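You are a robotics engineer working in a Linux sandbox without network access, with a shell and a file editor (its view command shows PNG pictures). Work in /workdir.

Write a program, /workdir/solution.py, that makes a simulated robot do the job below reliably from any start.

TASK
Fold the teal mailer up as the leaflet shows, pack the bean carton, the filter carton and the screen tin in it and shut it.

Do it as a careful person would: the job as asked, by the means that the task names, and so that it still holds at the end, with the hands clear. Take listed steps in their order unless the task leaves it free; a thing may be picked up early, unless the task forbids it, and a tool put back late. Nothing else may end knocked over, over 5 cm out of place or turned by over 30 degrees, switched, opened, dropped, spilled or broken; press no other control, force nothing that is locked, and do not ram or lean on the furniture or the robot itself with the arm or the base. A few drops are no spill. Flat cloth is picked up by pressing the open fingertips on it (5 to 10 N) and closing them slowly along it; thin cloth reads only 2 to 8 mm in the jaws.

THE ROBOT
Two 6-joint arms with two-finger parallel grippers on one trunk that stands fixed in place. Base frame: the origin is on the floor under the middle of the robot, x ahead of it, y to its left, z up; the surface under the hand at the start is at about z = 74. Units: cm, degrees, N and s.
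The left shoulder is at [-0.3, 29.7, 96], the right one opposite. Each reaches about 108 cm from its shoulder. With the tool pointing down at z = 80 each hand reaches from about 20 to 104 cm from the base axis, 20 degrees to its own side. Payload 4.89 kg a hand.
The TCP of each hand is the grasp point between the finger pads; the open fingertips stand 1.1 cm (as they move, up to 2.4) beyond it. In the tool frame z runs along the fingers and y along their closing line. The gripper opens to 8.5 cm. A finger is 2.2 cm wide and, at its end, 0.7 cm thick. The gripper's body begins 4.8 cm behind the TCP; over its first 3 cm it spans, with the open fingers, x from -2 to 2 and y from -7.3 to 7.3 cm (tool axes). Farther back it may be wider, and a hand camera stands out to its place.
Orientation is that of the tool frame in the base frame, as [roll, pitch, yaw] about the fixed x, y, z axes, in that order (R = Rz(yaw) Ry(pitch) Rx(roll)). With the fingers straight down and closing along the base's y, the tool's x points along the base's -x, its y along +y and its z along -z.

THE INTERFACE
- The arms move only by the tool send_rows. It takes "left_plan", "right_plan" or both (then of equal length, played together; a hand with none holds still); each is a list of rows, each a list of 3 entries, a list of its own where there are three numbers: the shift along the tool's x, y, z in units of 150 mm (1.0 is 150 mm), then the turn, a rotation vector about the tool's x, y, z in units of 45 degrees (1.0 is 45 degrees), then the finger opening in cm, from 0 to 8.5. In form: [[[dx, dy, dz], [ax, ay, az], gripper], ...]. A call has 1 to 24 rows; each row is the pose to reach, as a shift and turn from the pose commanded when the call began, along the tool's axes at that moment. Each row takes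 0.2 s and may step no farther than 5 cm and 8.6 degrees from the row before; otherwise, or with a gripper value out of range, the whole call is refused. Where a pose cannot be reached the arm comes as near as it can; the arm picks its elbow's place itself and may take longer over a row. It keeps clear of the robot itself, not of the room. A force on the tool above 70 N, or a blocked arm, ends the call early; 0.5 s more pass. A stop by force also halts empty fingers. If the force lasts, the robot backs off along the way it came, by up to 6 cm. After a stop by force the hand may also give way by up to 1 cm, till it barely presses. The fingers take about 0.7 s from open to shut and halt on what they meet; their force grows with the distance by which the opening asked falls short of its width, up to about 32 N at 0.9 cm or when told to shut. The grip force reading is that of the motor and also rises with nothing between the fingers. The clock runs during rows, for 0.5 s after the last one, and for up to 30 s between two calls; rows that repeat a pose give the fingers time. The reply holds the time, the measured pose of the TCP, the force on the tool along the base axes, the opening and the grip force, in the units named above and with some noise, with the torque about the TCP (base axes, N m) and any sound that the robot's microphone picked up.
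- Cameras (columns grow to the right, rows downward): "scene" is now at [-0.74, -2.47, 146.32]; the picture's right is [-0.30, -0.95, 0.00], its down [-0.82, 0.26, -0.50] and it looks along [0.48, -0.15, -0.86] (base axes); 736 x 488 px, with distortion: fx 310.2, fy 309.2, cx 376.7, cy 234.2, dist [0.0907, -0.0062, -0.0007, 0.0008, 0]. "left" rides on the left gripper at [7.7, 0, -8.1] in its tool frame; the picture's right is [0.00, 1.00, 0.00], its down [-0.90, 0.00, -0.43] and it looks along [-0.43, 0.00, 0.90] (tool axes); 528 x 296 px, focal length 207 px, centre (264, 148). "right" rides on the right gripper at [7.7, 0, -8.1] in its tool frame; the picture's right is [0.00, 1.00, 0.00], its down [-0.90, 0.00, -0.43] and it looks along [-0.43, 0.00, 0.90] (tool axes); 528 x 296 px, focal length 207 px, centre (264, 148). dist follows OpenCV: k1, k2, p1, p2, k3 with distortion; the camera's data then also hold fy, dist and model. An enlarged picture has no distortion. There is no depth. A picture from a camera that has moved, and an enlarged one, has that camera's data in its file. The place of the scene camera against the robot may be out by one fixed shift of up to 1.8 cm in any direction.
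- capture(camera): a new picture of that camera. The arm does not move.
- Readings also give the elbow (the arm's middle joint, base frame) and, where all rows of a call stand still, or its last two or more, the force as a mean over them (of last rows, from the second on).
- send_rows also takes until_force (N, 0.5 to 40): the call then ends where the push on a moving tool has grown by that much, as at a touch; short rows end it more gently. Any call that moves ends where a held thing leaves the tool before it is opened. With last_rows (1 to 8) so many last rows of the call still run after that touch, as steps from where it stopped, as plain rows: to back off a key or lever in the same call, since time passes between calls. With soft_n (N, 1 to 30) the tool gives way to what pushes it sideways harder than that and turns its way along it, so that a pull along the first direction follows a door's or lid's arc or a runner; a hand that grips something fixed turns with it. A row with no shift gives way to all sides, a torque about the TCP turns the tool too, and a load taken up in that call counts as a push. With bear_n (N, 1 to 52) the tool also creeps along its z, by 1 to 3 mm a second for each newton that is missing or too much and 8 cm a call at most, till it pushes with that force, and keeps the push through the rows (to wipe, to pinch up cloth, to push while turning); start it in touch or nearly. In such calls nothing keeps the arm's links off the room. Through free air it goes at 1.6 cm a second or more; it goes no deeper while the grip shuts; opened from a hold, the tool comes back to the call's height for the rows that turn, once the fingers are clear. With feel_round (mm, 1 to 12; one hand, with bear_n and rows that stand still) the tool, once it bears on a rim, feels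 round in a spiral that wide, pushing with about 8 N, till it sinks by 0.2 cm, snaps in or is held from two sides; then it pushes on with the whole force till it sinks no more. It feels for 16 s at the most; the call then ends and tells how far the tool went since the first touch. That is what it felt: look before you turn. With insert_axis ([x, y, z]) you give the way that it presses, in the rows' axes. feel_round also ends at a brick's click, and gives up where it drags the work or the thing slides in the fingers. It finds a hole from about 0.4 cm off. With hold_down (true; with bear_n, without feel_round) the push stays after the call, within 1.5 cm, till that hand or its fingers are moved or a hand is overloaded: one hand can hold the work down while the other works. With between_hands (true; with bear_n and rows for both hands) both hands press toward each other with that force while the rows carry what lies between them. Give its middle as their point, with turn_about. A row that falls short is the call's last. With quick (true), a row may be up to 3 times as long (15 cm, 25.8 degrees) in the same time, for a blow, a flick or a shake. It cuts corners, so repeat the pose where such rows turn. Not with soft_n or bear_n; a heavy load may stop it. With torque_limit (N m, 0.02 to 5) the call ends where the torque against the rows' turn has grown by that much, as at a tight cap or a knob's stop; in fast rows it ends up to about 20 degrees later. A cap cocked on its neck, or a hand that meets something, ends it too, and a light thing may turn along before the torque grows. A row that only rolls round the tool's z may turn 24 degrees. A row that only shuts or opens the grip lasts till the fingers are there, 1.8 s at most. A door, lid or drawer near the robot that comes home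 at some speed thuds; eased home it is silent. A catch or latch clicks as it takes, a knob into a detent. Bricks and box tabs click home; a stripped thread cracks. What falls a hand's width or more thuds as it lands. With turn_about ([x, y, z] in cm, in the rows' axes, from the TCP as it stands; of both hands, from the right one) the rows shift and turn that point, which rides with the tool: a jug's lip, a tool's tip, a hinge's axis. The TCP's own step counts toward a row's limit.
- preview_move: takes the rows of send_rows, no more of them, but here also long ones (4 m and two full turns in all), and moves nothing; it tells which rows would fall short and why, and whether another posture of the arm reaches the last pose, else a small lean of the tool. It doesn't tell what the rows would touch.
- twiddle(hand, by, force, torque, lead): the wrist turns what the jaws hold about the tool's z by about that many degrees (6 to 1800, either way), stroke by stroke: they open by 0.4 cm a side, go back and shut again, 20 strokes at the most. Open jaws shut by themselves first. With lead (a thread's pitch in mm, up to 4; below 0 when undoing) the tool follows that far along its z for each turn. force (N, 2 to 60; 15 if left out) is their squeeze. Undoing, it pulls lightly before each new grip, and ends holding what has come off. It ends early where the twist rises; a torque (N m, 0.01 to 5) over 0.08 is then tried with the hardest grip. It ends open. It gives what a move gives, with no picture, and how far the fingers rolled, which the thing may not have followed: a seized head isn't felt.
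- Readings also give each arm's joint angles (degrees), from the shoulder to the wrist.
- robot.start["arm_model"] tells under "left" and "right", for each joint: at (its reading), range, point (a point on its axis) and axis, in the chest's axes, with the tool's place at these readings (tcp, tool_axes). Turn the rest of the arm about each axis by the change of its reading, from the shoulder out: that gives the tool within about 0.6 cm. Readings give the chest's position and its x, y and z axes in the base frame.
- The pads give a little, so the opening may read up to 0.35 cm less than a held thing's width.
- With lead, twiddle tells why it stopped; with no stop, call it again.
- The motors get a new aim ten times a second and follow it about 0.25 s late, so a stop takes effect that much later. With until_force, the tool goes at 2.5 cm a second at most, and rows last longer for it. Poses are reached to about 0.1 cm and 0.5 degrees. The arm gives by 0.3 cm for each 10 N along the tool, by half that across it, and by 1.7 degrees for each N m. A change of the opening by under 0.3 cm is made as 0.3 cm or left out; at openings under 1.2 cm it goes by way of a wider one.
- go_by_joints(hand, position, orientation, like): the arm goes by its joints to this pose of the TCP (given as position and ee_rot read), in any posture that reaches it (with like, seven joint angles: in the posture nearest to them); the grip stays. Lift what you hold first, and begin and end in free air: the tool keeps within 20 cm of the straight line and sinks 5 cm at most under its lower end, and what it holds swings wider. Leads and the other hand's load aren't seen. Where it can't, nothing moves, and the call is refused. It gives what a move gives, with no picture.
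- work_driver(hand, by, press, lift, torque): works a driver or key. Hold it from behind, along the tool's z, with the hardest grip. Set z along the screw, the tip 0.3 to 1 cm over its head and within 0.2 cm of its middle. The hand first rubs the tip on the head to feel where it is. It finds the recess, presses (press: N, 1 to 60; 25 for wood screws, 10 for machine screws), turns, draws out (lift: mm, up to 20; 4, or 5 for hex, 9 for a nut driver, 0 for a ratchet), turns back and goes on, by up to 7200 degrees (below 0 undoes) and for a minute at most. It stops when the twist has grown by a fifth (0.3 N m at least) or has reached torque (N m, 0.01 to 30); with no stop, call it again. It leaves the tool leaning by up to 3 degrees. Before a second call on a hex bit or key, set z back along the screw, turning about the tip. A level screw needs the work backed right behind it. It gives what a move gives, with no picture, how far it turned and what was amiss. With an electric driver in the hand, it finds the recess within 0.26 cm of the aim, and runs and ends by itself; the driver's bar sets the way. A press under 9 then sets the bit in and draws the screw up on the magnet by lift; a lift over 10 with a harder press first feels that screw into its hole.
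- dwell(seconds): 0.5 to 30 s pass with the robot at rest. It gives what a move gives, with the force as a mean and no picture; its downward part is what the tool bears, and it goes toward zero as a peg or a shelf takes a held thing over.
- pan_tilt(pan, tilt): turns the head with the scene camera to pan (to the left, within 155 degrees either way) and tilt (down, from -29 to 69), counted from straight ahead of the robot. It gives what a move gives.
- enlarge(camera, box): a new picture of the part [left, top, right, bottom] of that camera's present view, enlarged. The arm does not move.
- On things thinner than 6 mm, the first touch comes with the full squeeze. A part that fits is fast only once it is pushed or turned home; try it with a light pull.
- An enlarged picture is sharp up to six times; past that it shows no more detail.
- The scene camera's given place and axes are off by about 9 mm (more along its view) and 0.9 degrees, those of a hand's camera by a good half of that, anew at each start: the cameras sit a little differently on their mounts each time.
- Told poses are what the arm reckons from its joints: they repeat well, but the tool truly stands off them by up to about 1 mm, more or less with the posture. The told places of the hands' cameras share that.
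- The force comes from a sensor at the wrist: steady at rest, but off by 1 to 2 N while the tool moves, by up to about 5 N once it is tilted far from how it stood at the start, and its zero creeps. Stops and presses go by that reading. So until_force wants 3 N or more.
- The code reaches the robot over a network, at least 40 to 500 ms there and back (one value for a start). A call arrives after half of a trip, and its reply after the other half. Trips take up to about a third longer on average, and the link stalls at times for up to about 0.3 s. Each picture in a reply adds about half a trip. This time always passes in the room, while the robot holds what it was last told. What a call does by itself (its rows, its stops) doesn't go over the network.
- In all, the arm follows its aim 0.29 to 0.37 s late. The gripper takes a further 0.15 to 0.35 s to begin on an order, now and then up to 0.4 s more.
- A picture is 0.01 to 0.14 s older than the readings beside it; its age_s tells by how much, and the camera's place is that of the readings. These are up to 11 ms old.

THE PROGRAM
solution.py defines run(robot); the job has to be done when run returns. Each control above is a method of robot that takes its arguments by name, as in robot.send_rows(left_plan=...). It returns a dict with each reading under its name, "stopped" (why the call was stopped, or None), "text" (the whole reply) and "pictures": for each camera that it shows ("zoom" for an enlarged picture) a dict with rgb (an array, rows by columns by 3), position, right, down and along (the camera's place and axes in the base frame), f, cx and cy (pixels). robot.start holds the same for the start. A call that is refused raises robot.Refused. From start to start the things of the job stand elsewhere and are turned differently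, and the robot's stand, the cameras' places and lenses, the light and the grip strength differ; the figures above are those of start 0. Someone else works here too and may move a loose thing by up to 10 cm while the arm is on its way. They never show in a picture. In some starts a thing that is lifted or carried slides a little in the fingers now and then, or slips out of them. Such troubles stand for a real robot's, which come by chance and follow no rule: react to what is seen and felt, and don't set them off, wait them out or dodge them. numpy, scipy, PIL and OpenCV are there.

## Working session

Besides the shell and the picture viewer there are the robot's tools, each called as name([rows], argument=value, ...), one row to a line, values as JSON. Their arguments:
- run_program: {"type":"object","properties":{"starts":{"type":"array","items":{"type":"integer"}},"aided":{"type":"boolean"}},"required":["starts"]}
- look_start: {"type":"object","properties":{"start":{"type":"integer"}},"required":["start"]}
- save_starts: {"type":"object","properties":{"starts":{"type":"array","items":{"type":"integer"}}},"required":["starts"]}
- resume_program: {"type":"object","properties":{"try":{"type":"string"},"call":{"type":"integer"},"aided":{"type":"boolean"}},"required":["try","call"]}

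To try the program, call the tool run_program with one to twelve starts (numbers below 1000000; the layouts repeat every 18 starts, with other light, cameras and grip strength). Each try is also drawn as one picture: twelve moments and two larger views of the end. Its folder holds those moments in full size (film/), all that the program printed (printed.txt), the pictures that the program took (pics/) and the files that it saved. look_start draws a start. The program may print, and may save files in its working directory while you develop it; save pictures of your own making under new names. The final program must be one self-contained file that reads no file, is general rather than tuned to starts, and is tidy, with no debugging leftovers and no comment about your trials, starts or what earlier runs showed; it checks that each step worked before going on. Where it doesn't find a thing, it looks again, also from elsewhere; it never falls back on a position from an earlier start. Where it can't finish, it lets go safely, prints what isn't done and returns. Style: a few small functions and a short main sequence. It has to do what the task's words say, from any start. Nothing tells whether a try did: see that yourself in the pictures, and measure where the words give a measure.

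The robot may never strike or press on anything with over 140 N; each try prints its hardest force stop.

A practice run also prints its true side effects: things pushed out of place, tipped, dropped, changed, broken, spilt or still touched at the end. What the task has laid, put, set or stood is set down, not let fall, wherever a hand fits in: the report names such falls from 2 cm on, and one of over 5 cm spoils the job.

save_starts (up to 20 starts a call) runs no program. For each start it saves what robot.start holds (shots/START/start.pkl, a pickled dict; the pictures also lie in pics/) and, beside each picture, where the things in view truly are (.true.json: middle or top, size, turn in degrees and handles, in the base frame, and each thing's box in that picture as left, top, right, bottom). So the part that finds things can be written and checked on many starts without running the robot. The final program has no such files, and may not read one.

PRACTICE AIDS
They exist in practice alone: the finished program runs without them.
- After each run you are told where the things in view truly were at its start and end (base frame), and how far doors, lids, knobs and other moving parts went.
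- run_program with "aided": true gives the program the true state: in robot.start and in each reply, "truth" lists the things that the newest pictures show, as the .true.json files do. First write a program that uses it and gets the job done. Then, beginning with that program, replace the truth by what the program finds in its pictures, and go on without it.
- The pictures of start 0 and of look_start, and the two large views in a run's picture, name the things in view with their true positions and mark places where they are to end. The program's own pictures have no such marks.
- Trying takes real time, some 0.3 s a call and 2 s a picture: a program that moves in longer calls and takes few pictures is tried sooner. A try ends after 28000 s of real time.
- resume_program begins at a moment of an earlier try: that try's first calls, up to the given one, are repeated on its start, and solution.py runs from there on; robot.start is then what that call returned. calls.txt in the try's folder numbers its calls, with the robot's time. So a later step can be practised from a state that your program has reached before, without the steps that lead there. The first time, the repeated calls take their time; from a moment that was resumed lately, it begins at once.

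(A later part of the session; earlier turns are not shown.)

```bash
cd /workdir; ls; ls src dev runs | head -120; wc -l src/*.py
```

```text
__pycache__
dev
pics
runs
shots
solution.py
src
start0
dev:
base.py
build.sh
geo.py
lg.sh
lib.py
lib_v1.py
mk.sh
mock.py
mont.py
ops.py
ops_planC.py
ops_v1.py
out.sh
rect.py
sweep.py

runs:
002_start8
003_start8
004_start8
005_start12
006_start12
007_start12
008_start12
009_start12
010_start10
010_start12
010_start14
011_start10
011_start12
011_start14
012_start12
012_start6
013_start12
013_start14
013_start6
014_start14
014_start6
015_start14
015_start6
015_start9
016_start14
017_start14
018_start14
019_start14
020_start14
021_start14
022_start14
023_start14
024_start14
025_start14
026_start14
027_start14
028_start14
029_start14
030_start14
031_start14
032_start14
033_start14
034_start14
036_start12
036_start14
036_start4
037_start14
037_start4
038_start4
039_start14
040_start14
040_start3
040_start4
040_start9

src:
a2_poses.py
a_head.py
b_things.py
c_eyes.py
d_rig.py
e_fold.py
f_pack.py
g_main.py
z_debug.py
   55 src/a2_poses.py
   67 src/a_head.py
   35 src/b_things.py
  113 src/c_eyes.py
  181 src/d_rig.py
  326 src/e_fold.py
  118 src/f_pack.py
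   29 src/g_main.py
   33 src/z_debug.py
  957 total
```

```bash
cd /workdir; cat src/a_head.py src/a2_poses.py src/d_rig.py
```

```text
"""Fold the teal mailer, pack the two cartons and the tin in it and shut it.

Units are cm, degrees and N. The mailer's frame has its origin on the table under the middle
of the mailer's floor, with x toward the lid and y to the left. A pose of a hand is
(position, orientation, opening); a place of a thing is (x, y, z, yaw) in the base frame.
"""
import re
from collections import namedtuple

import cv2
import numpy as np
from scipy.optimize import least_squares
from scipy.spatial.transform import Rotation

X, Y, Z = np.eye(3)
TABLE = 74.0
SIDE = {'left': 1, 'right': -1}
OTHER = {'left': 'right', 'right': 'left'}


class Missed(Exception):
    """A step did not have its effect."""


def need(fact, otherwise):
    if not fact:
        raise Missed(otherwise)


# ---------------------------------------------------------------- geometry

def vec(*values):
    return np.array(values, float)


def unit(v):
    return np.asarray(v, float) / np.linalg.norm(v)


def sin(deg):
    return np.sin(np.radians(deg))


def cos(deg):
    return np.cos(np.radians(deg))


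def turn(axis, deg):
    return Rotation.from_rotvec(unit(axis) * deg, degrees=True).as_matrix()


def placed(points, place):
    return np.asarray(points, float) @ turn(Z, place[3]).T + place[:3]


def prism(outline, height):
    return np.array([(x, y, z) for x, y in outline for z in (0, height)], float)


def block(length, width, height):
    return prism([(x * length / 2, y * width / 2) for x in (-1, 1) for y in (-1, 1)], height)


def mirrored(outline):
    return [(x, -y) for x, y in outline]


Pose = namedtuple('Pose', 'at axes gap')


def aim(along, camera):
    """Tool axes with the fingers along one direction and the hand's camera toward another."""
    z = unit(along)
    x = unit(camera - z * (camera @ z))
    return np.column_stack([x, np.cross(z, x), z])


def lean(way, deg, camera=-X):
    """Tool axes with the fingers down and the wrist leaning that way."""
    return aim(-Z * cos(deg) - unit(way) * sin(deg), camera)


DOWN = aim(-Z, -X)


def tip_reach(gap):
    """How far the fingertips stand beyond the TCP at this opening."""
    return np.sqrt(5.75 ** 2 - (gap / 2 - 0.57) ** 2) - 3.3


def tips_at(point, axes, gap, dx=0.0, dy=0.0, dz=0.0):
    """The pose that puts the spot (dx, dy, dz) from the middle of the fingertips at the point."""
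    return Pose(np.asarray(point, float) - axes @ vec(dx, dy, tip_reach(gap) + dz), axes, gap)


def against(point, normal, axes, gap, finger=0):
    """The pose in which a fingertip (0: both, shut) touches the plane through the point."""
    if finger:
        corners = [(-0.4, 0), (0.4, 0), (1.1 * finger, -0.7)]
    else:
        corners = [(-0.8, 0), (0.8, 0), (-1.5, -0.7), (1.5, -0.7)]
    depth = max(-normal @ axes @ vec(x, y, z) for x in (-1.1, 1.1) for y, z in corners)
    return tips_at(point + depth * normal, axes, gap, dy=finger * (gap / 2 + 0.4))


def moved(pose, by):
    return pose._replace(at=pose.at + by)


def backed(pose, by):
    return moved(pose, -by * pose.axes[:, 2])


def opened(pose, gap):
    return pose._replace(gap=gap)


def swung(pose, point, axis, deg):
    swing = turn(axis, deg)
    return Pose(vec(*point) + swing @ (pose.at - point), swing @ pose.axes, pose.gap)


# ---------------------------------------------------------------- the robot

class Rig:
    """The hands and the cameras. Poses go in and come out in the mailer's frame."""

    def __init__(self, robot):
        self.robot, self.last, self.clicks = robot, robot.start, 0
        self.place, self.shape = vec(0, 0, TABLE, 0), BLANK
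        self.mounts, self.gains, self.scene = {camera: np.zeros(6) for camera in MOUNT_ERROR}, {}, None
        self.told = {hand: self.measured(hand, float(np.clip(self.gap(hand), 0, 8.5))) for hand in SIDE}

    def call(self, control, **arguments):
        self.last = {**self.last, **getattr(self.robot, control)(**arguments)}
        self.clicks += sum(line.count('click') for line in self.last['text'].split('\n') if line.startswith('heard'))
        trace(self, control, arguments)  # DBG
        return self.last

    def measured(self, hand, gap):
        axes = Rotation.from_euler('xyz', self.last[hand + '_ee_rot'], degrees=True).as_matrix()
        return Pose(vec(*self.last[hand + '_position']), axes, gap)

    def sync(self, hand):
        self.told[hand] = self.measured(hand, self.told[hand].gap)

    def to_base(self, pose):
        return Pose(placed(pose.at, self.place), turn(Z, self.place[3]) @ pose.axes, pose.gap)

    def from_base(self, pose):
        back = turn(Z, -self.place[3])
        return Pose(back @ (pose.at - self.place[:3]), back @ pose.axes, pose.gap)

    def now(self, hand):
        return self.from_base(self.told[hand])

    def gap(self, hand):
        return self.last[hand + '_finger_gap']

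    def force(self, hand):
        return turn(Z, -self.place[3]) @ self.last[hand + '_wrist_force']

    def rows(self, paths, step):
        """The paths cut into short steps: (index of the key pose aimed at, {hand: pose in the base frame})."""
        rows, here = [], {hand: self.told[hand] for hand in paths}
        for index, keys in enumerate(zip(*paths.values())):
            there = {hand: self.to_base(key) for hand, key in zip(paths, keys)}
            shifts = {hand: there[hand].at - here[hand].at for hand in paths}
            turns = {hand: Rotation.from_matrix(here[hand].axes.T @ there[hand].axes).as_rotvec() for hand in paths}
            count = int(max(max(np.linalg.norm(shifts[hand]) / step, np.linalg.norm(turns[hand]) / 0.135) for hand in paths)) + 1
            for part in np.arange(1, count + 1) / count:
                rows.append((index, {hand: Pose(here[hand].at + part * shifts[hand],
                                                here[hand].axes @ Rotation.from_rotvec(part * turns[hand]).as_matrix(),
                                                there[hand].gap) for hand in paths}))
            here = there
        return rows

    def row(self, hand, pose):
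        at, axes, _ = self.told[hand]
        spin = Rotation.from_matrix(axes.T @ pose.axes).as_rotvec(degrees=True)
        return [(axes.T @ (pose.at - at) / 15).tolist(), (spin / 45).tolist(), float(pose.gap)]

    def play(self, paths, step=4.0, **options):
        """Move the hands through their key poses. Tells whether a touch or a lost load ended the move."""
        rows = self.rows(paths, step)
        for first in range(0, len(rows), 24):
            part = rows[first:first + 24]
            why = self.call('send_rows', **{hand + '_plan': [self.row(hand, row[hand]) for _, row in part] for hand in paths}, **options)['stopped']
            number = re.search(r'row (\d+)', why or '')
            index, reached = part[min(int(number.group(1)), len(part)) - 1 if number else -1]
            self.told.update(reached)
            for hand in paths:
                strayed = np.linalg.norm(self.told[hand].at - self.last[hand + '_position']) > 0.3
                if why or 'bear_n' in options or strayed and np.linalg.norm(self.force(hand)) < 2.5:
                    self.sync(hand)
            if 'out of reach' in self.last['text']:
                for hand in paths:
                    self.sync(hand)
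                raise Missed('a pose is out of reach')
            if why and 'left the tool' in why:
                return self.play({hand: keys[index:] for hand, keys in paths.items()}, step, **options)
            if why:
                need('until_force' in options and 'as was asked' in why, why)
                return True
        return False

    def go(self, hand, *keys, **options):
        return self.play({hand: keys}, **options)

    def shift(self, hand, by, **options):
        return self.go(hand, moved(self.now(hand), by), **options)

    def grip(self, hand, gap):
        """Open or shut the fingers and return the opening that they come to."""
        self.go(hand, opened(self.now(hand), gap))
        self.shift(hand, 0)
        return self.gap(hand)

    def wait(self, seconds):
        self.call('dwell', seconds=seconds)

    def view(self, camera, picture):
        if camera not in self.gains:
            self.gains[camera] = white_balance(picture['rgb'])
        return View(camera, picture, self.mounts[camera], self.gains[camera])

    def look(self, camera):
        return self.view(camera, self.call('capture', camera=camera)['pictures'][camera])

    def zoom(self, middle, radius):
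        """The scene camera's view of what lies within the radius about a point of the base frame."""
        size = vec(*self.scene.picture['rgb'].shape[1::-1])
        pixel, scale = self.scene.project(middle[:3])
        half = size / 2 * min(1.0, 2 * radius * scale[0] / size[1])
        pixel = np.clip(pixel, half, size - half)
        box = [int(edge) for edge in (*(pixel - half), *(pixel + half))]
        return self.view('scene', self.call('enlarge', camera='scene', box=box)['pictures']['zoom'])


def watching(hand, height=28.0):
    """Beside the mailer, with the hand's camera turned toward it."""
    return tips_at((2, 19 * SIDE[hand], height), aim(-Z, SIDE[hand] * Y), 6.0)


def stand_clear(rig):
    """Let go, draw both hands back the way they point and bring them beside the mailer."""
    for hand in SIDE:
        if rig.now(hand).at[2] < 20:
            let_go(rig, hand, min(8.5, rig.gap(hand) + 2.0))
    rig.play({hand: [watching(hand)] for hand in SIDE})


def let_go(rig, hand, gap=3.0, back=9.0):
    rig.go(hand, opened(rig.now(hand), gap))
    rig.go(hand, backed(rig.now(hand), back))


def survey(rig):
    """Find the flat blank and calibrate all three cameras on it."""
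    for pan in (None, 0, 25, -25):
        if pan is not None:
            rig.call('pan_tilt', pan=pan, tilt=55)
        rig.mounts['scene'][:] = 0
        rig.scene = rig.look('scene')
        rig.place, seen = refine([rig.scene], BLANK, search([rig.scene], BLANK, vec(47, 12, TABLE, 0), 26, 42, 3), calibrate=['scene'])
        if seen > 110:
            break
    need(seen > 110, 'the flat mailer is not in sight')
    close_up, views = rig.zoom(placed(8 * X, rig.place), 30), []
    for poses in ({hand: tips_at((2, 17 * side, 30), DOWN, 8.5) for hand, side in SIDE.items()},
                  {hand: tips_at((10, 17 * side, 30), aim(-Z, side * Y), 8.5) for hand, side in SIDE.items()}):
        rig.play({hand: [pose] for hand, pose in poses.items()})
        views += [rig.look(hand) for hand in SIDE]
    place, _ = refine(views, BLANK, search(views, BLANK, rig.place, 4, 3, 3), calibrate=list(SIDE))
    rig.mounts['scene'][:3] += close_up.axes.T @ (place - rig.place)[:3]
    rig.place, seen = refine(views + [close_up], BLANK, place, calibrate=list(MOUNT_ERROR))
    note(rig, f'survey {rig.place} seen {seen:.0f} each {[round(refine([v], BLANK, rig.place)[1]) for v in views + [close_up]]} mounts {rig.mounts}', True)  # DBG
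    need(seen > 400, 'the views of the mailer disagree')


def find_mailer(rig):
    for hand in SIDE:
        rig.sync(hand)
    views = [rig.zoom(rig.place, 30)] + [rig.look(hand) for hand in SIDE]
    place, seen = refine(views, rig.shape, search(views, rig.shape, rig.place, 11, 15, 3))
    note(rig, f'mailer {place} seen {seen:.0f} each {[(q[0][[0, 1, 3]] - place[[0, 1, 3]], round(q[1])) for q in [refine([v], rig.shape, place) for v in views]]}', True)  # DBG
    need(seen > 35, 'the mailer is not in sight')
    rig.place = place


def come_over(rig, hand, pose):
    """Bring one hand behind its pose and the other beside the mailer, and see where the mailer is now."""
    rig.play({hand: [backed(pose, 14)], OTHER[hand]: [watching(OTHER[hand])]})
    find_mailer(rig)


def take_hold(rig, hand, pose, thickness, what):
    """Pinch a wall of the mailer, coming in along the fingers."""
    come_over(rig, hand, pose)
    rig.go(hand, backed(pose, 8), pose)
    need(abs(rig.grip(hand, 0) - thickness) < 0.6 * thickness, f'the fingers missed the {what}')
```

```bash
cd /workdir; cat src/e_fold.py src/f_pack.py src/g_main.py src/z_debug.py
```

```text
# ---------------------------------------------------------------- front and back wall

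class Flap:
    """An edge of the flat blank that two open fingertips swing up about a crease."""

    def __init__(self, hinge, spot, normal, gap, first):
        self.hinge, self.axis = vec(hinge, 0, 0.15), -np.sign(hinge) * Y
        self.spot, self.out, self.gap = vec(*spot, 0), unit(normal), gap
        self.along, self.apart = np.cross(self.out, Z), gap + 1.6
        self.first = first * np.sign(self.along[1])

    def pose(self, swing, slant, depth=0.0, inset=0.0, roll=0.0, yaw=0.0, on=0):
        """slant: lean from the card's normal; depth: tips past the edge; on: the finger meant (1 first, -1 second)."""
        facing = np.sign(self.out[0])
        upright = aim(-Z, -facing * self.out)
        axes = turn(self.along, -slant) @ turn(Z, -yaw * self.first) @ turn(self.out, -roll * self.first) @ upright
        aside = on * self.first * self.apart / 2
        point = self.spot + aside * self.along - inset * self.out - depth * (Z * cos(min(slant, 90)) + self.out * sin(min(slant, 90)))
        pose = tips_at(point, axes, self.gap, 1.1 * facing, aside * np.sign(upright[:, 1] @ self.along))
        return swung(pose, self.hinge, self.axis, swing)


FRONT_EDGE = Flap(-5.9, (-13.1, -5.3), -X, 5.0, 1)
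WING_EDGE = Flap(5.9, (22.6, 12.05), (0.937, 0.35, 0), 3.2, -1)


def bear_down(rig, hand, force):
    rig.shift(hand, -2 * Z, until_force=4)
    for _ in range(4):
        short = force - rig.force(hand)[2]
        if short > 3:
            rig.shift(hand, -min(0.5, short / 30) * Z)


def pin_floor(rig, hand, pose):
    come_over(rig, hand, moved(pose, vec(3, 4 * SIDE[hand], 3)))
    rig.go(hand, moved(pose, 7 * Z), moved(pose, 1.2 * Z))
    rig.shift(hand, -2.5 * Z, until_force=4)
    rig.go(hand, *[rig.now(hand)] * 8, bear_n=30, hold_down=True)


def unpin_floor(rig, hand):
    rig.shift(hand, 3.5 * Z)
    rig.sync(hand)
    rig.shift(hand, vec(3, 4 * SIDE[hand], 12))


def slide(rig, goal):
    """Move the mailer over the table with two fingertips pressed on its floor."""
    if np.abs(goal - rig.place).max() > 1:
        on_floor = tips_at((0, 0, 0.3), DOWN, 8.5)
        come_over(rig, 'right', on_floor)
        rig.go('right', moved(on_floor, 10 * Z), moved(on_floor, Z))
        bear_down(rig, 'right', 14)
        hold, rig.place = rig.now('right'), goal
        rig.go('right', hold, step=1.5)
        rig.shift('right', 12 * Z)


def lean_on(rig, hand, way, force):
    """Move that way till the fingers press on an edge with the force. Tells whether they met one."""
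    rest = rig.force(hand)
    for distance in (1.8, 1.0):
        rig.shift(hand, distance * way, until_force=4)
        rig.shift(hand, 0.25 * way)
        push = (rest - rig.force(hand)) @ way
        if push > 3:
            rig.shift(hand, np.clip((force - push) / 25, -0.2, 0.2) * way)
            return True
    return False


def get_under(rig, hand, flap, swing, force):
    """Lift the edge by the friction of one fingertip, then roll the other one in under it."""
    beside = flap.pose(0, 0, inset=-0.8, yaw=4, on=1)
    rig.go(hand, moved(beside, vec(0, 12 * SIDE[hand], 10) - 4 * flap.out), moved(beside, 3 * Z), moved(beside, 0.7 * Z))
    if rig.shift(hand, -1.3 * Z, until_force=3):
        rig.shift(hand, 0.06 * Z)
    else:
        rig.go(hand, beside)
    if not lean_on(rig, hand, -flap.out, force):
        return
    give = force / 25
    offset = rig.now(hand).at - flap.pose(0, 0, inset=give, yaw=4, on=1).at
    note(rig, f'edge offset {offset}', True)  # DBG
    roll = np.degrees(1.2 / flap.apart)

    def lifted(angle, share=1.0, **twist):
        return moved(flap.pose(angle, angle, inset=share * give, **twist), offset)

    rig.go(hand, *[lifted(angle, yaw=4, on=1) for angle in np.linspace(0, swing, 6)[1:]])
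    rig.go(hand, *[lifted(swing, yaw=y, roll=r * roll, on=1) for y, r in ((4, 0.33), (4, 0.67), (4, 1), (2, 1), (0, 1))],
           *[lifted(swing, 0.8, yaw=y, roll=r * roll, on=-1, depth=1.2) for y, r in ((-2, 1), (-4, 1), (-4, 0.5), (-4, 0))],
           lifted(swing, 0.6, on=-1, depth=1.2))


def crease(rig, hand, poses, what):
    """Bend a wall far past upright and hold it there, so that it stays up."""
    rest = rig.force(hand)
    rig.go(hand, *poses)
    need(np.linalg.norm(rig.force(hand) - rest) > 4, f'the {what} did not come up')
    rig.wait(9)


def fold_front(rig):
    def push(angle):
        return FRONT_EDGE.pose(angle, 1.15 * angle - 3, 1.5)

    x, y, _ = placed(FRONT_EDGE.spot, rig.place)
    if x < 24 and y > 21:  # The right wrist would meet the left shoulder there.
        slide(rig, np.r_[rig.place[:3] - 6 * Y, 0])
    pin_floor(rig, 'left', tips_at((2.5, 3.0, 0.3), lean(X, 35), 8.5, dx=-1.1))
    get_under(rig, 'right', FRONT_EDGE, 18, 9.5)
    rig.go('right', *map(push, (25, 32, 40, 50, 60, 70, 80, 90)))
    crease(rig, 'right', map(push, range(100, 151, 10)), 'front wall')
    rig.go('right', *map(push, (135, 120, 105, 90, 75)), moved(push(75), vec(0, -2, 4)), tips_at((-9, -16, 14), DOWN, 5.0))
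    unpin_floor(rig, 'left')
    rig.shape = FRONT_UP


def behind_back(angle, radius=5.7, y=5.0):
    """Shut fingers on the outside of the back wall, which stands at that angle, or of the lid above it."""
    normal = vec(sin(angle), 0, -cos(angle))
    return against(vec(5.9 + radius * cos(angle), y, 0.15 + radius * sin(angle)) + 0.15 * normal, normal, lean(X, 52, Y), 0)


def fold_back(rig):
    """Raise lid and back wall by the edge of a wing, then slide down their outside to the wall."""
    pin_floor(rig, 'right', tips_at((-3.3, -1.5, 0.3), lean(-X, 14), 7.0, dx=1.1))
    get_under(rig, 'left', WING_EDGE, 7.5, 7.5)
    rig.go('left', *[WING_EDGE.pose(a, a + min(22, 1.5 * (a - 7.5)), 1.6, 0.1) for a in (12, 18, 25, 32, 40, 50, 60, 70, 80)])
    rig.go('left', WING_EDGE.pose(85, 115, 3.0), behind_back(85, 13, 10.5), behind_back(85, 11, 7), behind_back(85), behind_back(92))
    crease(rig, 'left', map(behind_back, range(100, 151, 10)), 'back wall')
    rig.go('left', *map(behind_back, (135, 120, 105, 90, 70)), moved(behind_back(70), vec(2, 0, -2.5)),
           tips_at((11, 13, 3), lean(X + Y, 52, Y), 0), tips_at((11, 22, 8), lean(Y, 20, Y), 0), moved(watching('left', 20), 5 * Y))
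    unpin_floor(rig, 'right')
    rig.shape = WALLS_UP


# ---------------------------------------------------------------- ears and side walls

def on_front_wall(side):
    return opened(tips_at((-5.9, 4.5 * side, 4.3), lean(side * Y, 25, side * Y), 0), 6.0)


def slide_into_reach(rig):
    """Slide the mailer to where both hands can work all round it."""
    x, y, z, yaw = rig.place
    forward = max(0, 46 - x)
    slide(rig, vec(x + forward, max(y, min(y + forward / 2, 27)), z, np.clip(yaw, -7, 10)))


def behind_ear(side, end, angle):
    """The inner finger on the ear of the back (end 1) or front (-1) wall, bent in by that angle."""
    normal, along = vec(end * cos(angle), side * sin(angle), 0), vec(-end * sin(angle), side * cos(angle), 0)
    tilt, radius, height = 0, 3.6, 4.0
    if end > 0:
        tilt, radius, height = np.interp(angle, [20, 90], [33, 0]), np.interp(angle, [10, 60], [4.6, 3.6]), np.interp(angle, [20, 90], [5.0, 4.0])
    return against(vec(5.9 * end, 9.5 * side, height) + radius * along + 0.15 * normal, normal, lean(side * Y, tilt), 4.5, -side)


def fold_ears(rig, hand):
    side = SIDE[hand]
    take_hold(rig, OTHER[hand], on_front_wall(-side), 0.3, 'front wall')
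    for end in (1, -1):
        first = behind_ear(side, end, -26)
        rig.go(hand, moved(first, vec(0, 6 * side, 10)), moved(first, vec(0, 4 * side, 1)), first,
               *[behind_ear(side, end, angle) for angle in (*range(0, 136, 15), 155)])
        rig.wait(7)
        last = behind_ear(side, end, 70)
        rig.go(hand, *[behind_ear(side, end, angle) for angle in (130, 110, 90)], last, moved(last, vec(0, 3 * side, 8)))
    rig.go(hand, moved(watching(hand, 14), -2 * X))
    view = rig.look(hand)
    for end in (1, -1):
        beside_ear = placed([(7.3 * end, y * side, 0) for y in (11, 12, 13)], rig.place)
        need(view.shows('teal', view.project(beside_ear)[0]).sum() < 0, f'a {hand} ear still sticks out')
    let_go(rig, OTHER[hand], 4.0)


def under_strip(side, rise, roll=0.0, out=0.0):
    """Shut fingers under the end of the side strip, which rises at that angle from a floor rolled so far."""
    y, z = 19.6 * cos(roll) - 9.8 + 15.3 * cos(rise) + out, 19.6 * sin(roll) + 15.3 * sin(rise)
    return tips_at((-3.1, y * side, z), lean(side * Y, 25), 0, dy=-1.5 * side, dz=-2.7)


def on_strip(side, outer, top, inner, gap, tilt):
    """The inner finger on the inner wall, the strip's three creases being bent so far."""
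    def way(angle):
        return vec(0, side * cos(angle), sin(angle))

    normal = way(outer + top + inner - 90)
    point = vec(-3.1, 9.8 * side, 0.15) + 7.34 * way(outer) + 0.66 * way(outer + top) + 4.5 * way(outer + top + inner)
    return against(point + 0.15 * normal, normal, lean(side * Y, tilt), gap, -side)


def astride_side(side, height, gap):
    return opened(tips_at((-3.1, 9.47 * side, height), DOWN, 1.0), gap)


def raise_strip(rig, hand):
    """The other hand tips the mailer, so that this one gets under the strip and brings it up and over."""
    side, hold = SIDE[hand], rig.now(OTHER[hand])

    def tipped(roll):
        return swung(hold, (0, -9.8 * side, 0), side * X, roll)

    def under(roll):
        return under_strip(side, np.degrees(np.arcsin((34.9 * sin(9) - 19.6 * sin(roll)) / 15.3)), roll)

    beside, rolls = under_strip(side, 9, 9, 2.5), (7, 5, 3, 1, 0)
    rig.play({hand: [moved(beside, 12 * Z), beside, under_strip(side, 9, 9, 0.2)], OTHER[hand]: [hold, tipped(9), tipped(9)]}, step=3)
    rig.play({hand: [under(roll) for roll in rolls], OTHER[hand]: [tipped(roll) for roll in rolls]})
    rig.go(hand, *[under_strip(side, rise) for rise in (28, 36, 45, 55, 65)], on_strip(side, 78, 0, 0, 0, 25), on_strip(side, 90, 0, 0, 0, 22))
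    bends = ((15, 0, 1.5, 20), (30, 0, 3, 18), (45, 0, 4.5, 16), (55, 10, 5.8, 14), (55, 25, 5.8, 12), (55, 35, 5.8, 10))
    rig.go(hand, *[on_strip(side, 90, *bend) for bend in bends])


def lock_strip(rig, hand):
    """Bring the inner wall down, lift its tabs over the floor and press them into their slots."""
    side, heard = SIDE[hand], rig.clicks
    for bend in ((65, 40, 5.8, 8), (70, 50, 5.2, 5), (75, 60, 4.4, 0), (80, 67, 3.6, 0), (85, 73, 2.8, 0), (88, 81, 1.9, 0)):
        rig.go(hand, on_strip(side, 90, *bend))
    rig.go(hand, astride_side(side, 2.8, 1.2))
    rig.grip(hand, 0)
    for _ in range(5):
        if rig.gap(hand) > 1.15:
            rig.shift(hand, 0.45 * Z)
    need(0.7 < rig.gap(hand) <= 1.15, f'the {hand} inner wall is not down')
    for _ in range(3):
        rig.shift(hand, -2 * Z, until_force=4)
        rig.grip(hand, 2.2)
        rig.go(hand, astride_side(side, 3.3, 2.2))
        rig.grip(hand, 0)
        while rig.clicks < heard + 2 and rig.force(hand)[2] < 32 and rig.now(hand).at[2] > 4.0:
            rig.shift(hand, -0.22 * Z)
        if rig.clicks >= heard + 2:
            return rig.go(hand, astride_side(side, 3.3, 0))
    raise Missed(f'the {hand} tabs did not click home')


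def on_lid(pose, wall, lid):
    """A pose at the flat lid, carried along as the back wall and the lid are bent by these angles."""
    return swung(swung(pose, (13.2, 0, 0.15), -Y, lid), (5.9, 0, 0.15), -Y, wall)


def fold_right_side(rig):
    def prop(wall, lid):
        return on_lid(WING_EDGE.pose(0, wall + lid + 25, 2.0), wall, lid)

    take_hold(rig, 'left', on_front_wall(1), 0.3, 'front wall')
    raise_strip(rig, 'right')
    let_go(rig, 'left', 4.0)
    first = prop(64, -38)
    rig.go('left', tips_at((2, 22, 22), DOWN, 3.2), moved(first, vec(0, 9, 8)), moved(first, 7 * Y), first)
    rig.go('left', *[prop(*angles) for angles in ((72, -30), (80, -25), (86, -24), (89, -23))], step=1.5)
    lock_strip(rig, 'right')
    last = rig.now('left')
    rig.go('left', moved(last, vec(3, 9, 0)), moved(last, vec(0, 12, 8)))
    let_go(rig, 'right', back=12)
    rig.shape = ONE_SIDE_UP


def fold_left_side(rig):
    take_hold(rig, 'right', astride_side(-1, 3.5, 3.5), 0.95, 'right wall')
    raise_strip(rig, 'left')
    lock_strip(rig, 'left')
    for hand in SIDE:
        let_go(rig, hand, back=12)
    rig.shape = BOX


# ---------------------------------------------------------------- tuck flap and wings

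LID = -29


def hold_side(rig, hand):
    take_hold(rig, hand, opened(tips_at((-2.0, 9.47 * SIDE[hand], 4.6), lean(-X, 15), 1.0), 3.5), 0.95, f'{hand} wall')


def on_tuck(bend, lid, gap):
    pose = opened(tips_at((27.4, 4.3, 0.15), aim(-X - Y, -X), 0), gap)
    return on_lid(swung(pose, (24.67, 0, 0.15), -Y, bend), 89.5, lid)


def fold_tuck(rig):
    hold_side(rig, 'right')
    first = on_tuck(0, LID, 7)
    rig.go('left', moved(backed(first, 7), vec(-8, 6, 5)), backed(first, 7), first)
    need(rig.grip('left', 0) > 0.15, 'the fingers missed the tuck flap')
    rig.go('left', *[on_tuck(bend, LID - bend / 7, 0) for bend in range(15, 121, 15)])
    rig.wait(5)
    rig.go('left', *[on_tuck(bend, LID - (bend - 65) / 4, 0) for bend in (105, 90, 70)])
    let_go(rig, 'left', back=7)
    let_go(rig, 'right')


def fold_wing(rig, hand):
    """Turn the wing in a pinch, then squeeze it toward the lid between the two fingers."""
    side = SIDE[hand]
    axes = aim(-side * Y * cos(30) - X * sin(30), -X)

    def pinch(bend, gap):
        return on_lid(swung(opened(tips_at((19.0, 11.5 * side, 0.15), axes, 0), gap), (0, 8.7 * side, 0.15), side * X, bend), 89.5, LID)

    def push(bend, gap, off=0.0):
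        normal = vec(0, side * sin(bend), -cos(bend))
        point = vec(19.8, side * (8.7 + 4.8 * cos(bend)), 0.15 + 4.8 * sin(bend)) + (0.15 + off) * normal
        return on_lid(against(point, normal, axes, gap, int(np.sign(axes[2, 1]))), 89.5, LID)

    def squeeze(gap):
        return on_lid(tips_at((19.8, 4.8 * side, gap / 2), axes, gap), 89.5, LID)

    hold_side(rig, OTHER[hand])
    first = backed(pinch(0, 6), 6.5)
    rig.go(hand, moved(first, vec(-5, 3 * side, 4)), first, pinch(0, 6))
    need(rig.grip(hand, 0) > 0.15, f'the fingers missed the {hand} wing')
    rig.go(hand, *[pinch(bend, 0) for bend in (*range(15, 106, 15), 90, 75, 60)])
    let_go(rig, hand, back=6)
    rig.go(hand, backed(pinch(30, 7), 8), push(55, 7.5, 3), *[push(bend, 7.5) for bend in (60, 75, 90)], push(110, 6.0), push(130, 4.2))
    rig.go(hand, squeeze(3.0), squeeze(1.6))
    rig.wait(7)
    rig.go(hand, push(130, 4.6), push(110, 6.5), push(90, 7.5), push(90, 7.5, 6))
    let_go(rig, OTHER[hand])


# ---------------------------------------------------------------- packing

STACK = vec(0.6, 0, 0.3)
CARRY = 9.5


def find_item(rig, item, guess, span):
    views = [rig.zoom(guess, span + 6), rig.look('right')]
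    place, seen = refine(views, item.shape, search(views, item.shape, guess, span, item.half_turn, 15), passes=(1.0, 0.7, 0.5))
    note(rig, f'{item.name} {place} seen {seen:.0f}', item.name)  # DBG
    return place if seen > 14 else None


def look_for(rig, item):
    """Look over the table to the right of the mailer, from several places if need be."""
    for x, y in ((0, -26), (14, -26), (-8, -36), (10, -40)):
        rig.go('right', tips_at((x, y, 26), DOWN, 8.5))
        place = find_item(rig, item, np.r_[placed((4, -26, 0), rig.place), rig.place[3]], 32)
        if place is not None:
            return place
    raise Missed(f'the {item.name} is not in sight')


def grasp_of(rig, item, place):
    """Fingers across the item's width, with the hand turned as little as may be."""
    yaw = (place[3] - rig.place[3] + 90) % 180 - 90 if item.half_turn else 0
    pose = tips_at(place[:3] + 0.3 * Z, turn(Z, rig.place[3] + yaw) @ DOWN, item.width)
    return opened(rig.from_base(pose), item.width + 1.4)


def pick_up(rig, item):
    place = look_for(rig, item)
    for _ in range(4):
        rig.go('right', moved(grasp_of(rig, item, place), 9 * Z))
        earlier, place = place, find_item(rig, item, place, 13)
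        need(place is not None, f'the {item.name} is out of sight')
        if np.linalg.norm((place - earlier)[:2]) < 2:
            break
    grasp = grasp_of(rig, item, place)
    rig.go('right', moved(grasp, 6 * Z), moved(grasp, 2.4 * Z))
    need(not rig.go('right', grasp, until_force=8), f'the fingers met something at the {item.name}')
    need(abs(rig.grip('right', item.width - 1) - item.width) < 0.6, f'the fingers missed the {item.name}')


def over_stack(item, height, x=STACK[0]):
    return opened(tips_at((x, 0, height + 0.3), DOWN, item.width), item.width - 1)


def seat_in_hand(rig, item):
    """How far the held item sits from where it was grasped."""
    need(rig.gap('right') > item.width - 0.6, f'the {item.name} slipped out of the fingers')
    expected = np.r_[rig.told['right'].at - (tip_reach(item.width) + 0.3) * Z, rig.place[3]]
    views = [rig.look('right')]
    place, seen = refine(views, item.shape, search(views, item.shape, expected, 3, 0, 1), slack=(2, 0.3, 0.5, 2), passes=(1.0, 0.6, 0.4))
    note(rig, f'in hand {turn(Z, -rig.place[3]) @ (place - expected)[:3]} {place[3] - expected[3]:.1f} seen {seen:.0f}', item.name)  # DBG
    return turn(Z, -rig.place[3]) @ (place - expected)[:3] if seen > 8 else np.zeros(3)


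def pack(rig, item):
    """Lay the item on the stack in the middle of the mailer, clear of the wings and the tuck flap."""
    height = STACK[2] + sum(below.height for below in ITEMS[:ITEMS.index(item)])
    rig.play({hand: [watching(hand)] for hand in SIDE})
    find_mailer(rig)
    pick_up(rig, item)
    lifted = moved(rig.now('right'), CARRY * Z)
    rig.go('right', lifted)
    rig.go('right', moved(over_stack(item, CARRY, -4), -20 * Y), over_stack(item, CARRY, -4))
    off = seat_in_hand(rig, item)
    rig.go('right', *[moved(over_stack(item, z), -off[0] * X) for z in (CARRY, 8.6)])
    rig.go('right', moved(over_stack(item, height - 0.8), -off[0] * X), until_force=4)
    need(rig.now('right').at[2] < over_stack(item, height + 1.5).at[2], f'the {item.name} did not go down into the mailer')
    need(rig.gap('right') > item.width - 0.6, f'the {item.name} slipped out of the fingers')
    rig.grip('right', item.width + 1.2)
    rig.go('right', opened(over_stack(item, CARRY - 1), item.width + 1.2), opened(over_stack(item, CARRY, -4), item.width + 1.2))
    goal = np.r_[placed((STACK[0], 0, height), rig.place), rig.place[3]]
    place = find_item(rig, item, goal, 4)
    rig.go('right', opened(moved(over_stack(item, CARRY + 3, -4), -16 * Y), 8.5))
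    need(place is not None, f'the {item.name} is not on the stack')


# ---------------------------------------------------------------- shutting

def astride_lid(angle, gap, bite=9.4, off=0.0):
    """Open fingers astride the lid's corner, the rear one on the lid's outside, that far from its hinge."""
    point = vec(5.9, 2.0, 7.45) + bite * vec(-sin(angle), 0, cos(angle)) + 0.15 * vec(cos(angle), 0, sin(angle))
    axes = lean(X, max(0, -angle), Y)
    return tips_at(point + (off - gap / 2) * np.cross(axes[:, 2], Y), axes, gap)


def tuck_held(angle, tuck):
    """As astride_lid, with the front finger bending the tuck flap in to that angle."""
    return astride_lid(angle, 3.87 * (sin(angle) + cos(angle) * np.tan(np.radians(180 - angle - tuck))) + 0.4, 7.6)


def shut_lid(rig):
    pin = tips_at((0, -9.95, 7.6), lean(-Y, 30, -Y), 8.0, dx=-0.5)
    come_over(rig, 'right', pin)
    rig.go('right', moved(pin, vec(0, -2, 5)), moved(pin, Z))
    bear_down(rig, 'right', 20)
    first = astride_lid(-28, 8.5, off=1.0)
    rig.go('left', backed(first, 11), first)
    rig.go('left', *[astride_lid(angle, 8.5) for angle in (-24, -15, -5, 5, 15, 25, 35, 42, 48)])
    rig.go('left', astride_lid(48, 7), *[astride_lid(48, 6, bite) for bite in (9.4, 8.5, 7.6)])
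    rig.go('left', tuck_held(48, 100), tuck_held(49, 113), tuck_held(50, 126))
    rig.shift('left', 0)
    for angle, tuck in ((56, 126), (62, 126), (68, 122)):
        rig.go('left', tuck_held(angle, tuck))
    rig.go('left', astride_lid(70, 5.5, 7.6), astride_lid(73, 7, 7.6))
    rig.go('left', astride_lid(80, 7, 7.6), astride_lid(86, 7, 7.6), until_force=15)
    bear_down(rig, 'left', 12)
    rig.wait(5)
    rig.shift('left', 9 * Z)
    rig.shift('right', vec(0, -4, 8))
    rig.play({hand: [moved(watching(hand, 16), 4 * SIDE[hand] * Y)] for hand in SIDE})
    rig.wait(3)
    find_mailer(rig)


# ---------------------------------------------------------------- the job

def attempt(rig, step, *arguments):
    """Do a step; where it misses, stand clear and do it again."""
    for tries_left in (2, 1, 0):
        note(rig, f'== {step.__name__} {arguments and getattr(arguments[0], "name", arguments[0])}', True)  # DBG
        try:
            return step(rig, *arguments)
        except Missed as why:
            note(rig, f'MISSED {why}', True)  # DBG
            if not tries_left:
                raise
            print(f'{why}: trying again')
            stand_clear(rig)


def run(robot):
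    rig = Rig(robot)
    steps = [(survey,), (fold_front,), (fold_back,), (slide_into_reach,), (fold_ears, 'left'), (fold_ears, 'right'),
             (fold_right_side,), (fold_left_side,), (fold_tuck,), (fold_wing, 'left'), (fold_wing, 'right'),
             *[(pack, item) for item in ITEMS], (shut_lid,)]
    steps = resume(rig, steps)  # DBG
    try:
        for step in steps:
            attempt(rig, *step)
    except (Missed, robot.Refused) as why:
        print(f'The mailer is not packed and shut: {why}')
        stand_clear(rig)
    note(rig, 'END', True)  # DBG


# ---- development only
import json, sys
np.set_printoptions(precision=2, suppress=True, linewidth=250)
LOG = open('log.txt', 'w'); COUNT = [0]; KNOWN = {}
FIRST, LAST, STATE = 0, 99, None
def truth_of(r):
    t = r.get('truth', []); t = t['things'] if isinstance(t, dict) else t
    return {th['name']: th for th in t}
def angles(r):
    t = truth_of(r); m = t.get('teal mailer', {})
    return ' '.join(f"{''.join(w[0] for w in n.split()[2:])}={th['now']:.0f}" for n, th in sorted(t.items()) if 'now' in th and 'mailer' in n and abs(th['now']) > 1.5) + (f" @{m['centre']} {m['yaw'] + 90:.0f} t{m.get('tilt')}" if m else '')
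def trace(rig, control, arguments):
    COUNT[0] += 1; r = rig.last; f = sys._getframe(2)
    while f.f_code.co_name in ('play', 'go', 'shift', 'grip', 'wait', 'look', 'zoom', '<listcomp>'): f = f.f_back
    out = f"{COUNT[0]} t{r['time']:.0f} {f.f_code.co_name}:{f.f_lineno}"
    for h in SIDE:
        if h + '_plan' in arguments:
            p = rig.from_base(rig.measured(h, 0)); out += f" {h[0]} {p.at + p.axes[:, 2] * tip_reach(min(8.5, max(0, rig.gap(h))))} F{np.round(rig.force(h), 1)} g{rig.gap(h)}"
    if control != 'send_rows': out += f" {control} {arguments.get('camera', '')}"
    extra = [l[:150] for l in r['text'].split('\n') if not l.startswith(('left', 'right', 'chest', 'head', 'time')) and 'as was asked' not in l and control in ('send_rows', 'dwell') and l.strip()]
    print(out, 'TOUCH' if r['stopped'] and 'as was asked' in r['stopped'] else '', '|', angles(r), *(['!!', extra] if extra else []), file=LOG, flush=True)
def note(rig, text, more=None):
    if isinstance(more, str) and more in truth_of(rig.last): th = truth_of(rig.last)[more]; text += f" true {th['centre']} {th['yaw']} t{th.get('tilt')}"
    print('#', COUNT[0], text, '|', angles(rig.last), file=LOG, flush=True)
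    if text.startswith('=='): print('STATE', json.dumps(dict(call=COUNT[0], place=rig.place.tolist(), gaps={h: rig.told[h].gap for h in SIDE}, mounts={k: v.round(3).tolist() for k, v in rig.mounts.items()}, gains={k: v.round(3).tolist() for k, v in rig.gains.items()}, shape=[k for k, v in globals().items() if v is rig.shape][0])), file=LOG, flush=True)
def resume(rig, steps):
    if STATE:
        COUNT[0] = STATE['call']; rig.place = vec(*STATE['place']); rig.shape = globals()[STATE['shape']]
        rig.mounts = {k: vec(*v) for k, v in STATE['mounts'].items()}; rig.gains = {k: vec(*v) for k, v in STATE['gains'].items()}
        rig.told = {h: opened(rig.told[h], STATE['gaps'][h]) for h in SIDE}; rig.scene = rig.look('scene')
    return steps[FIRST:LAST]
```

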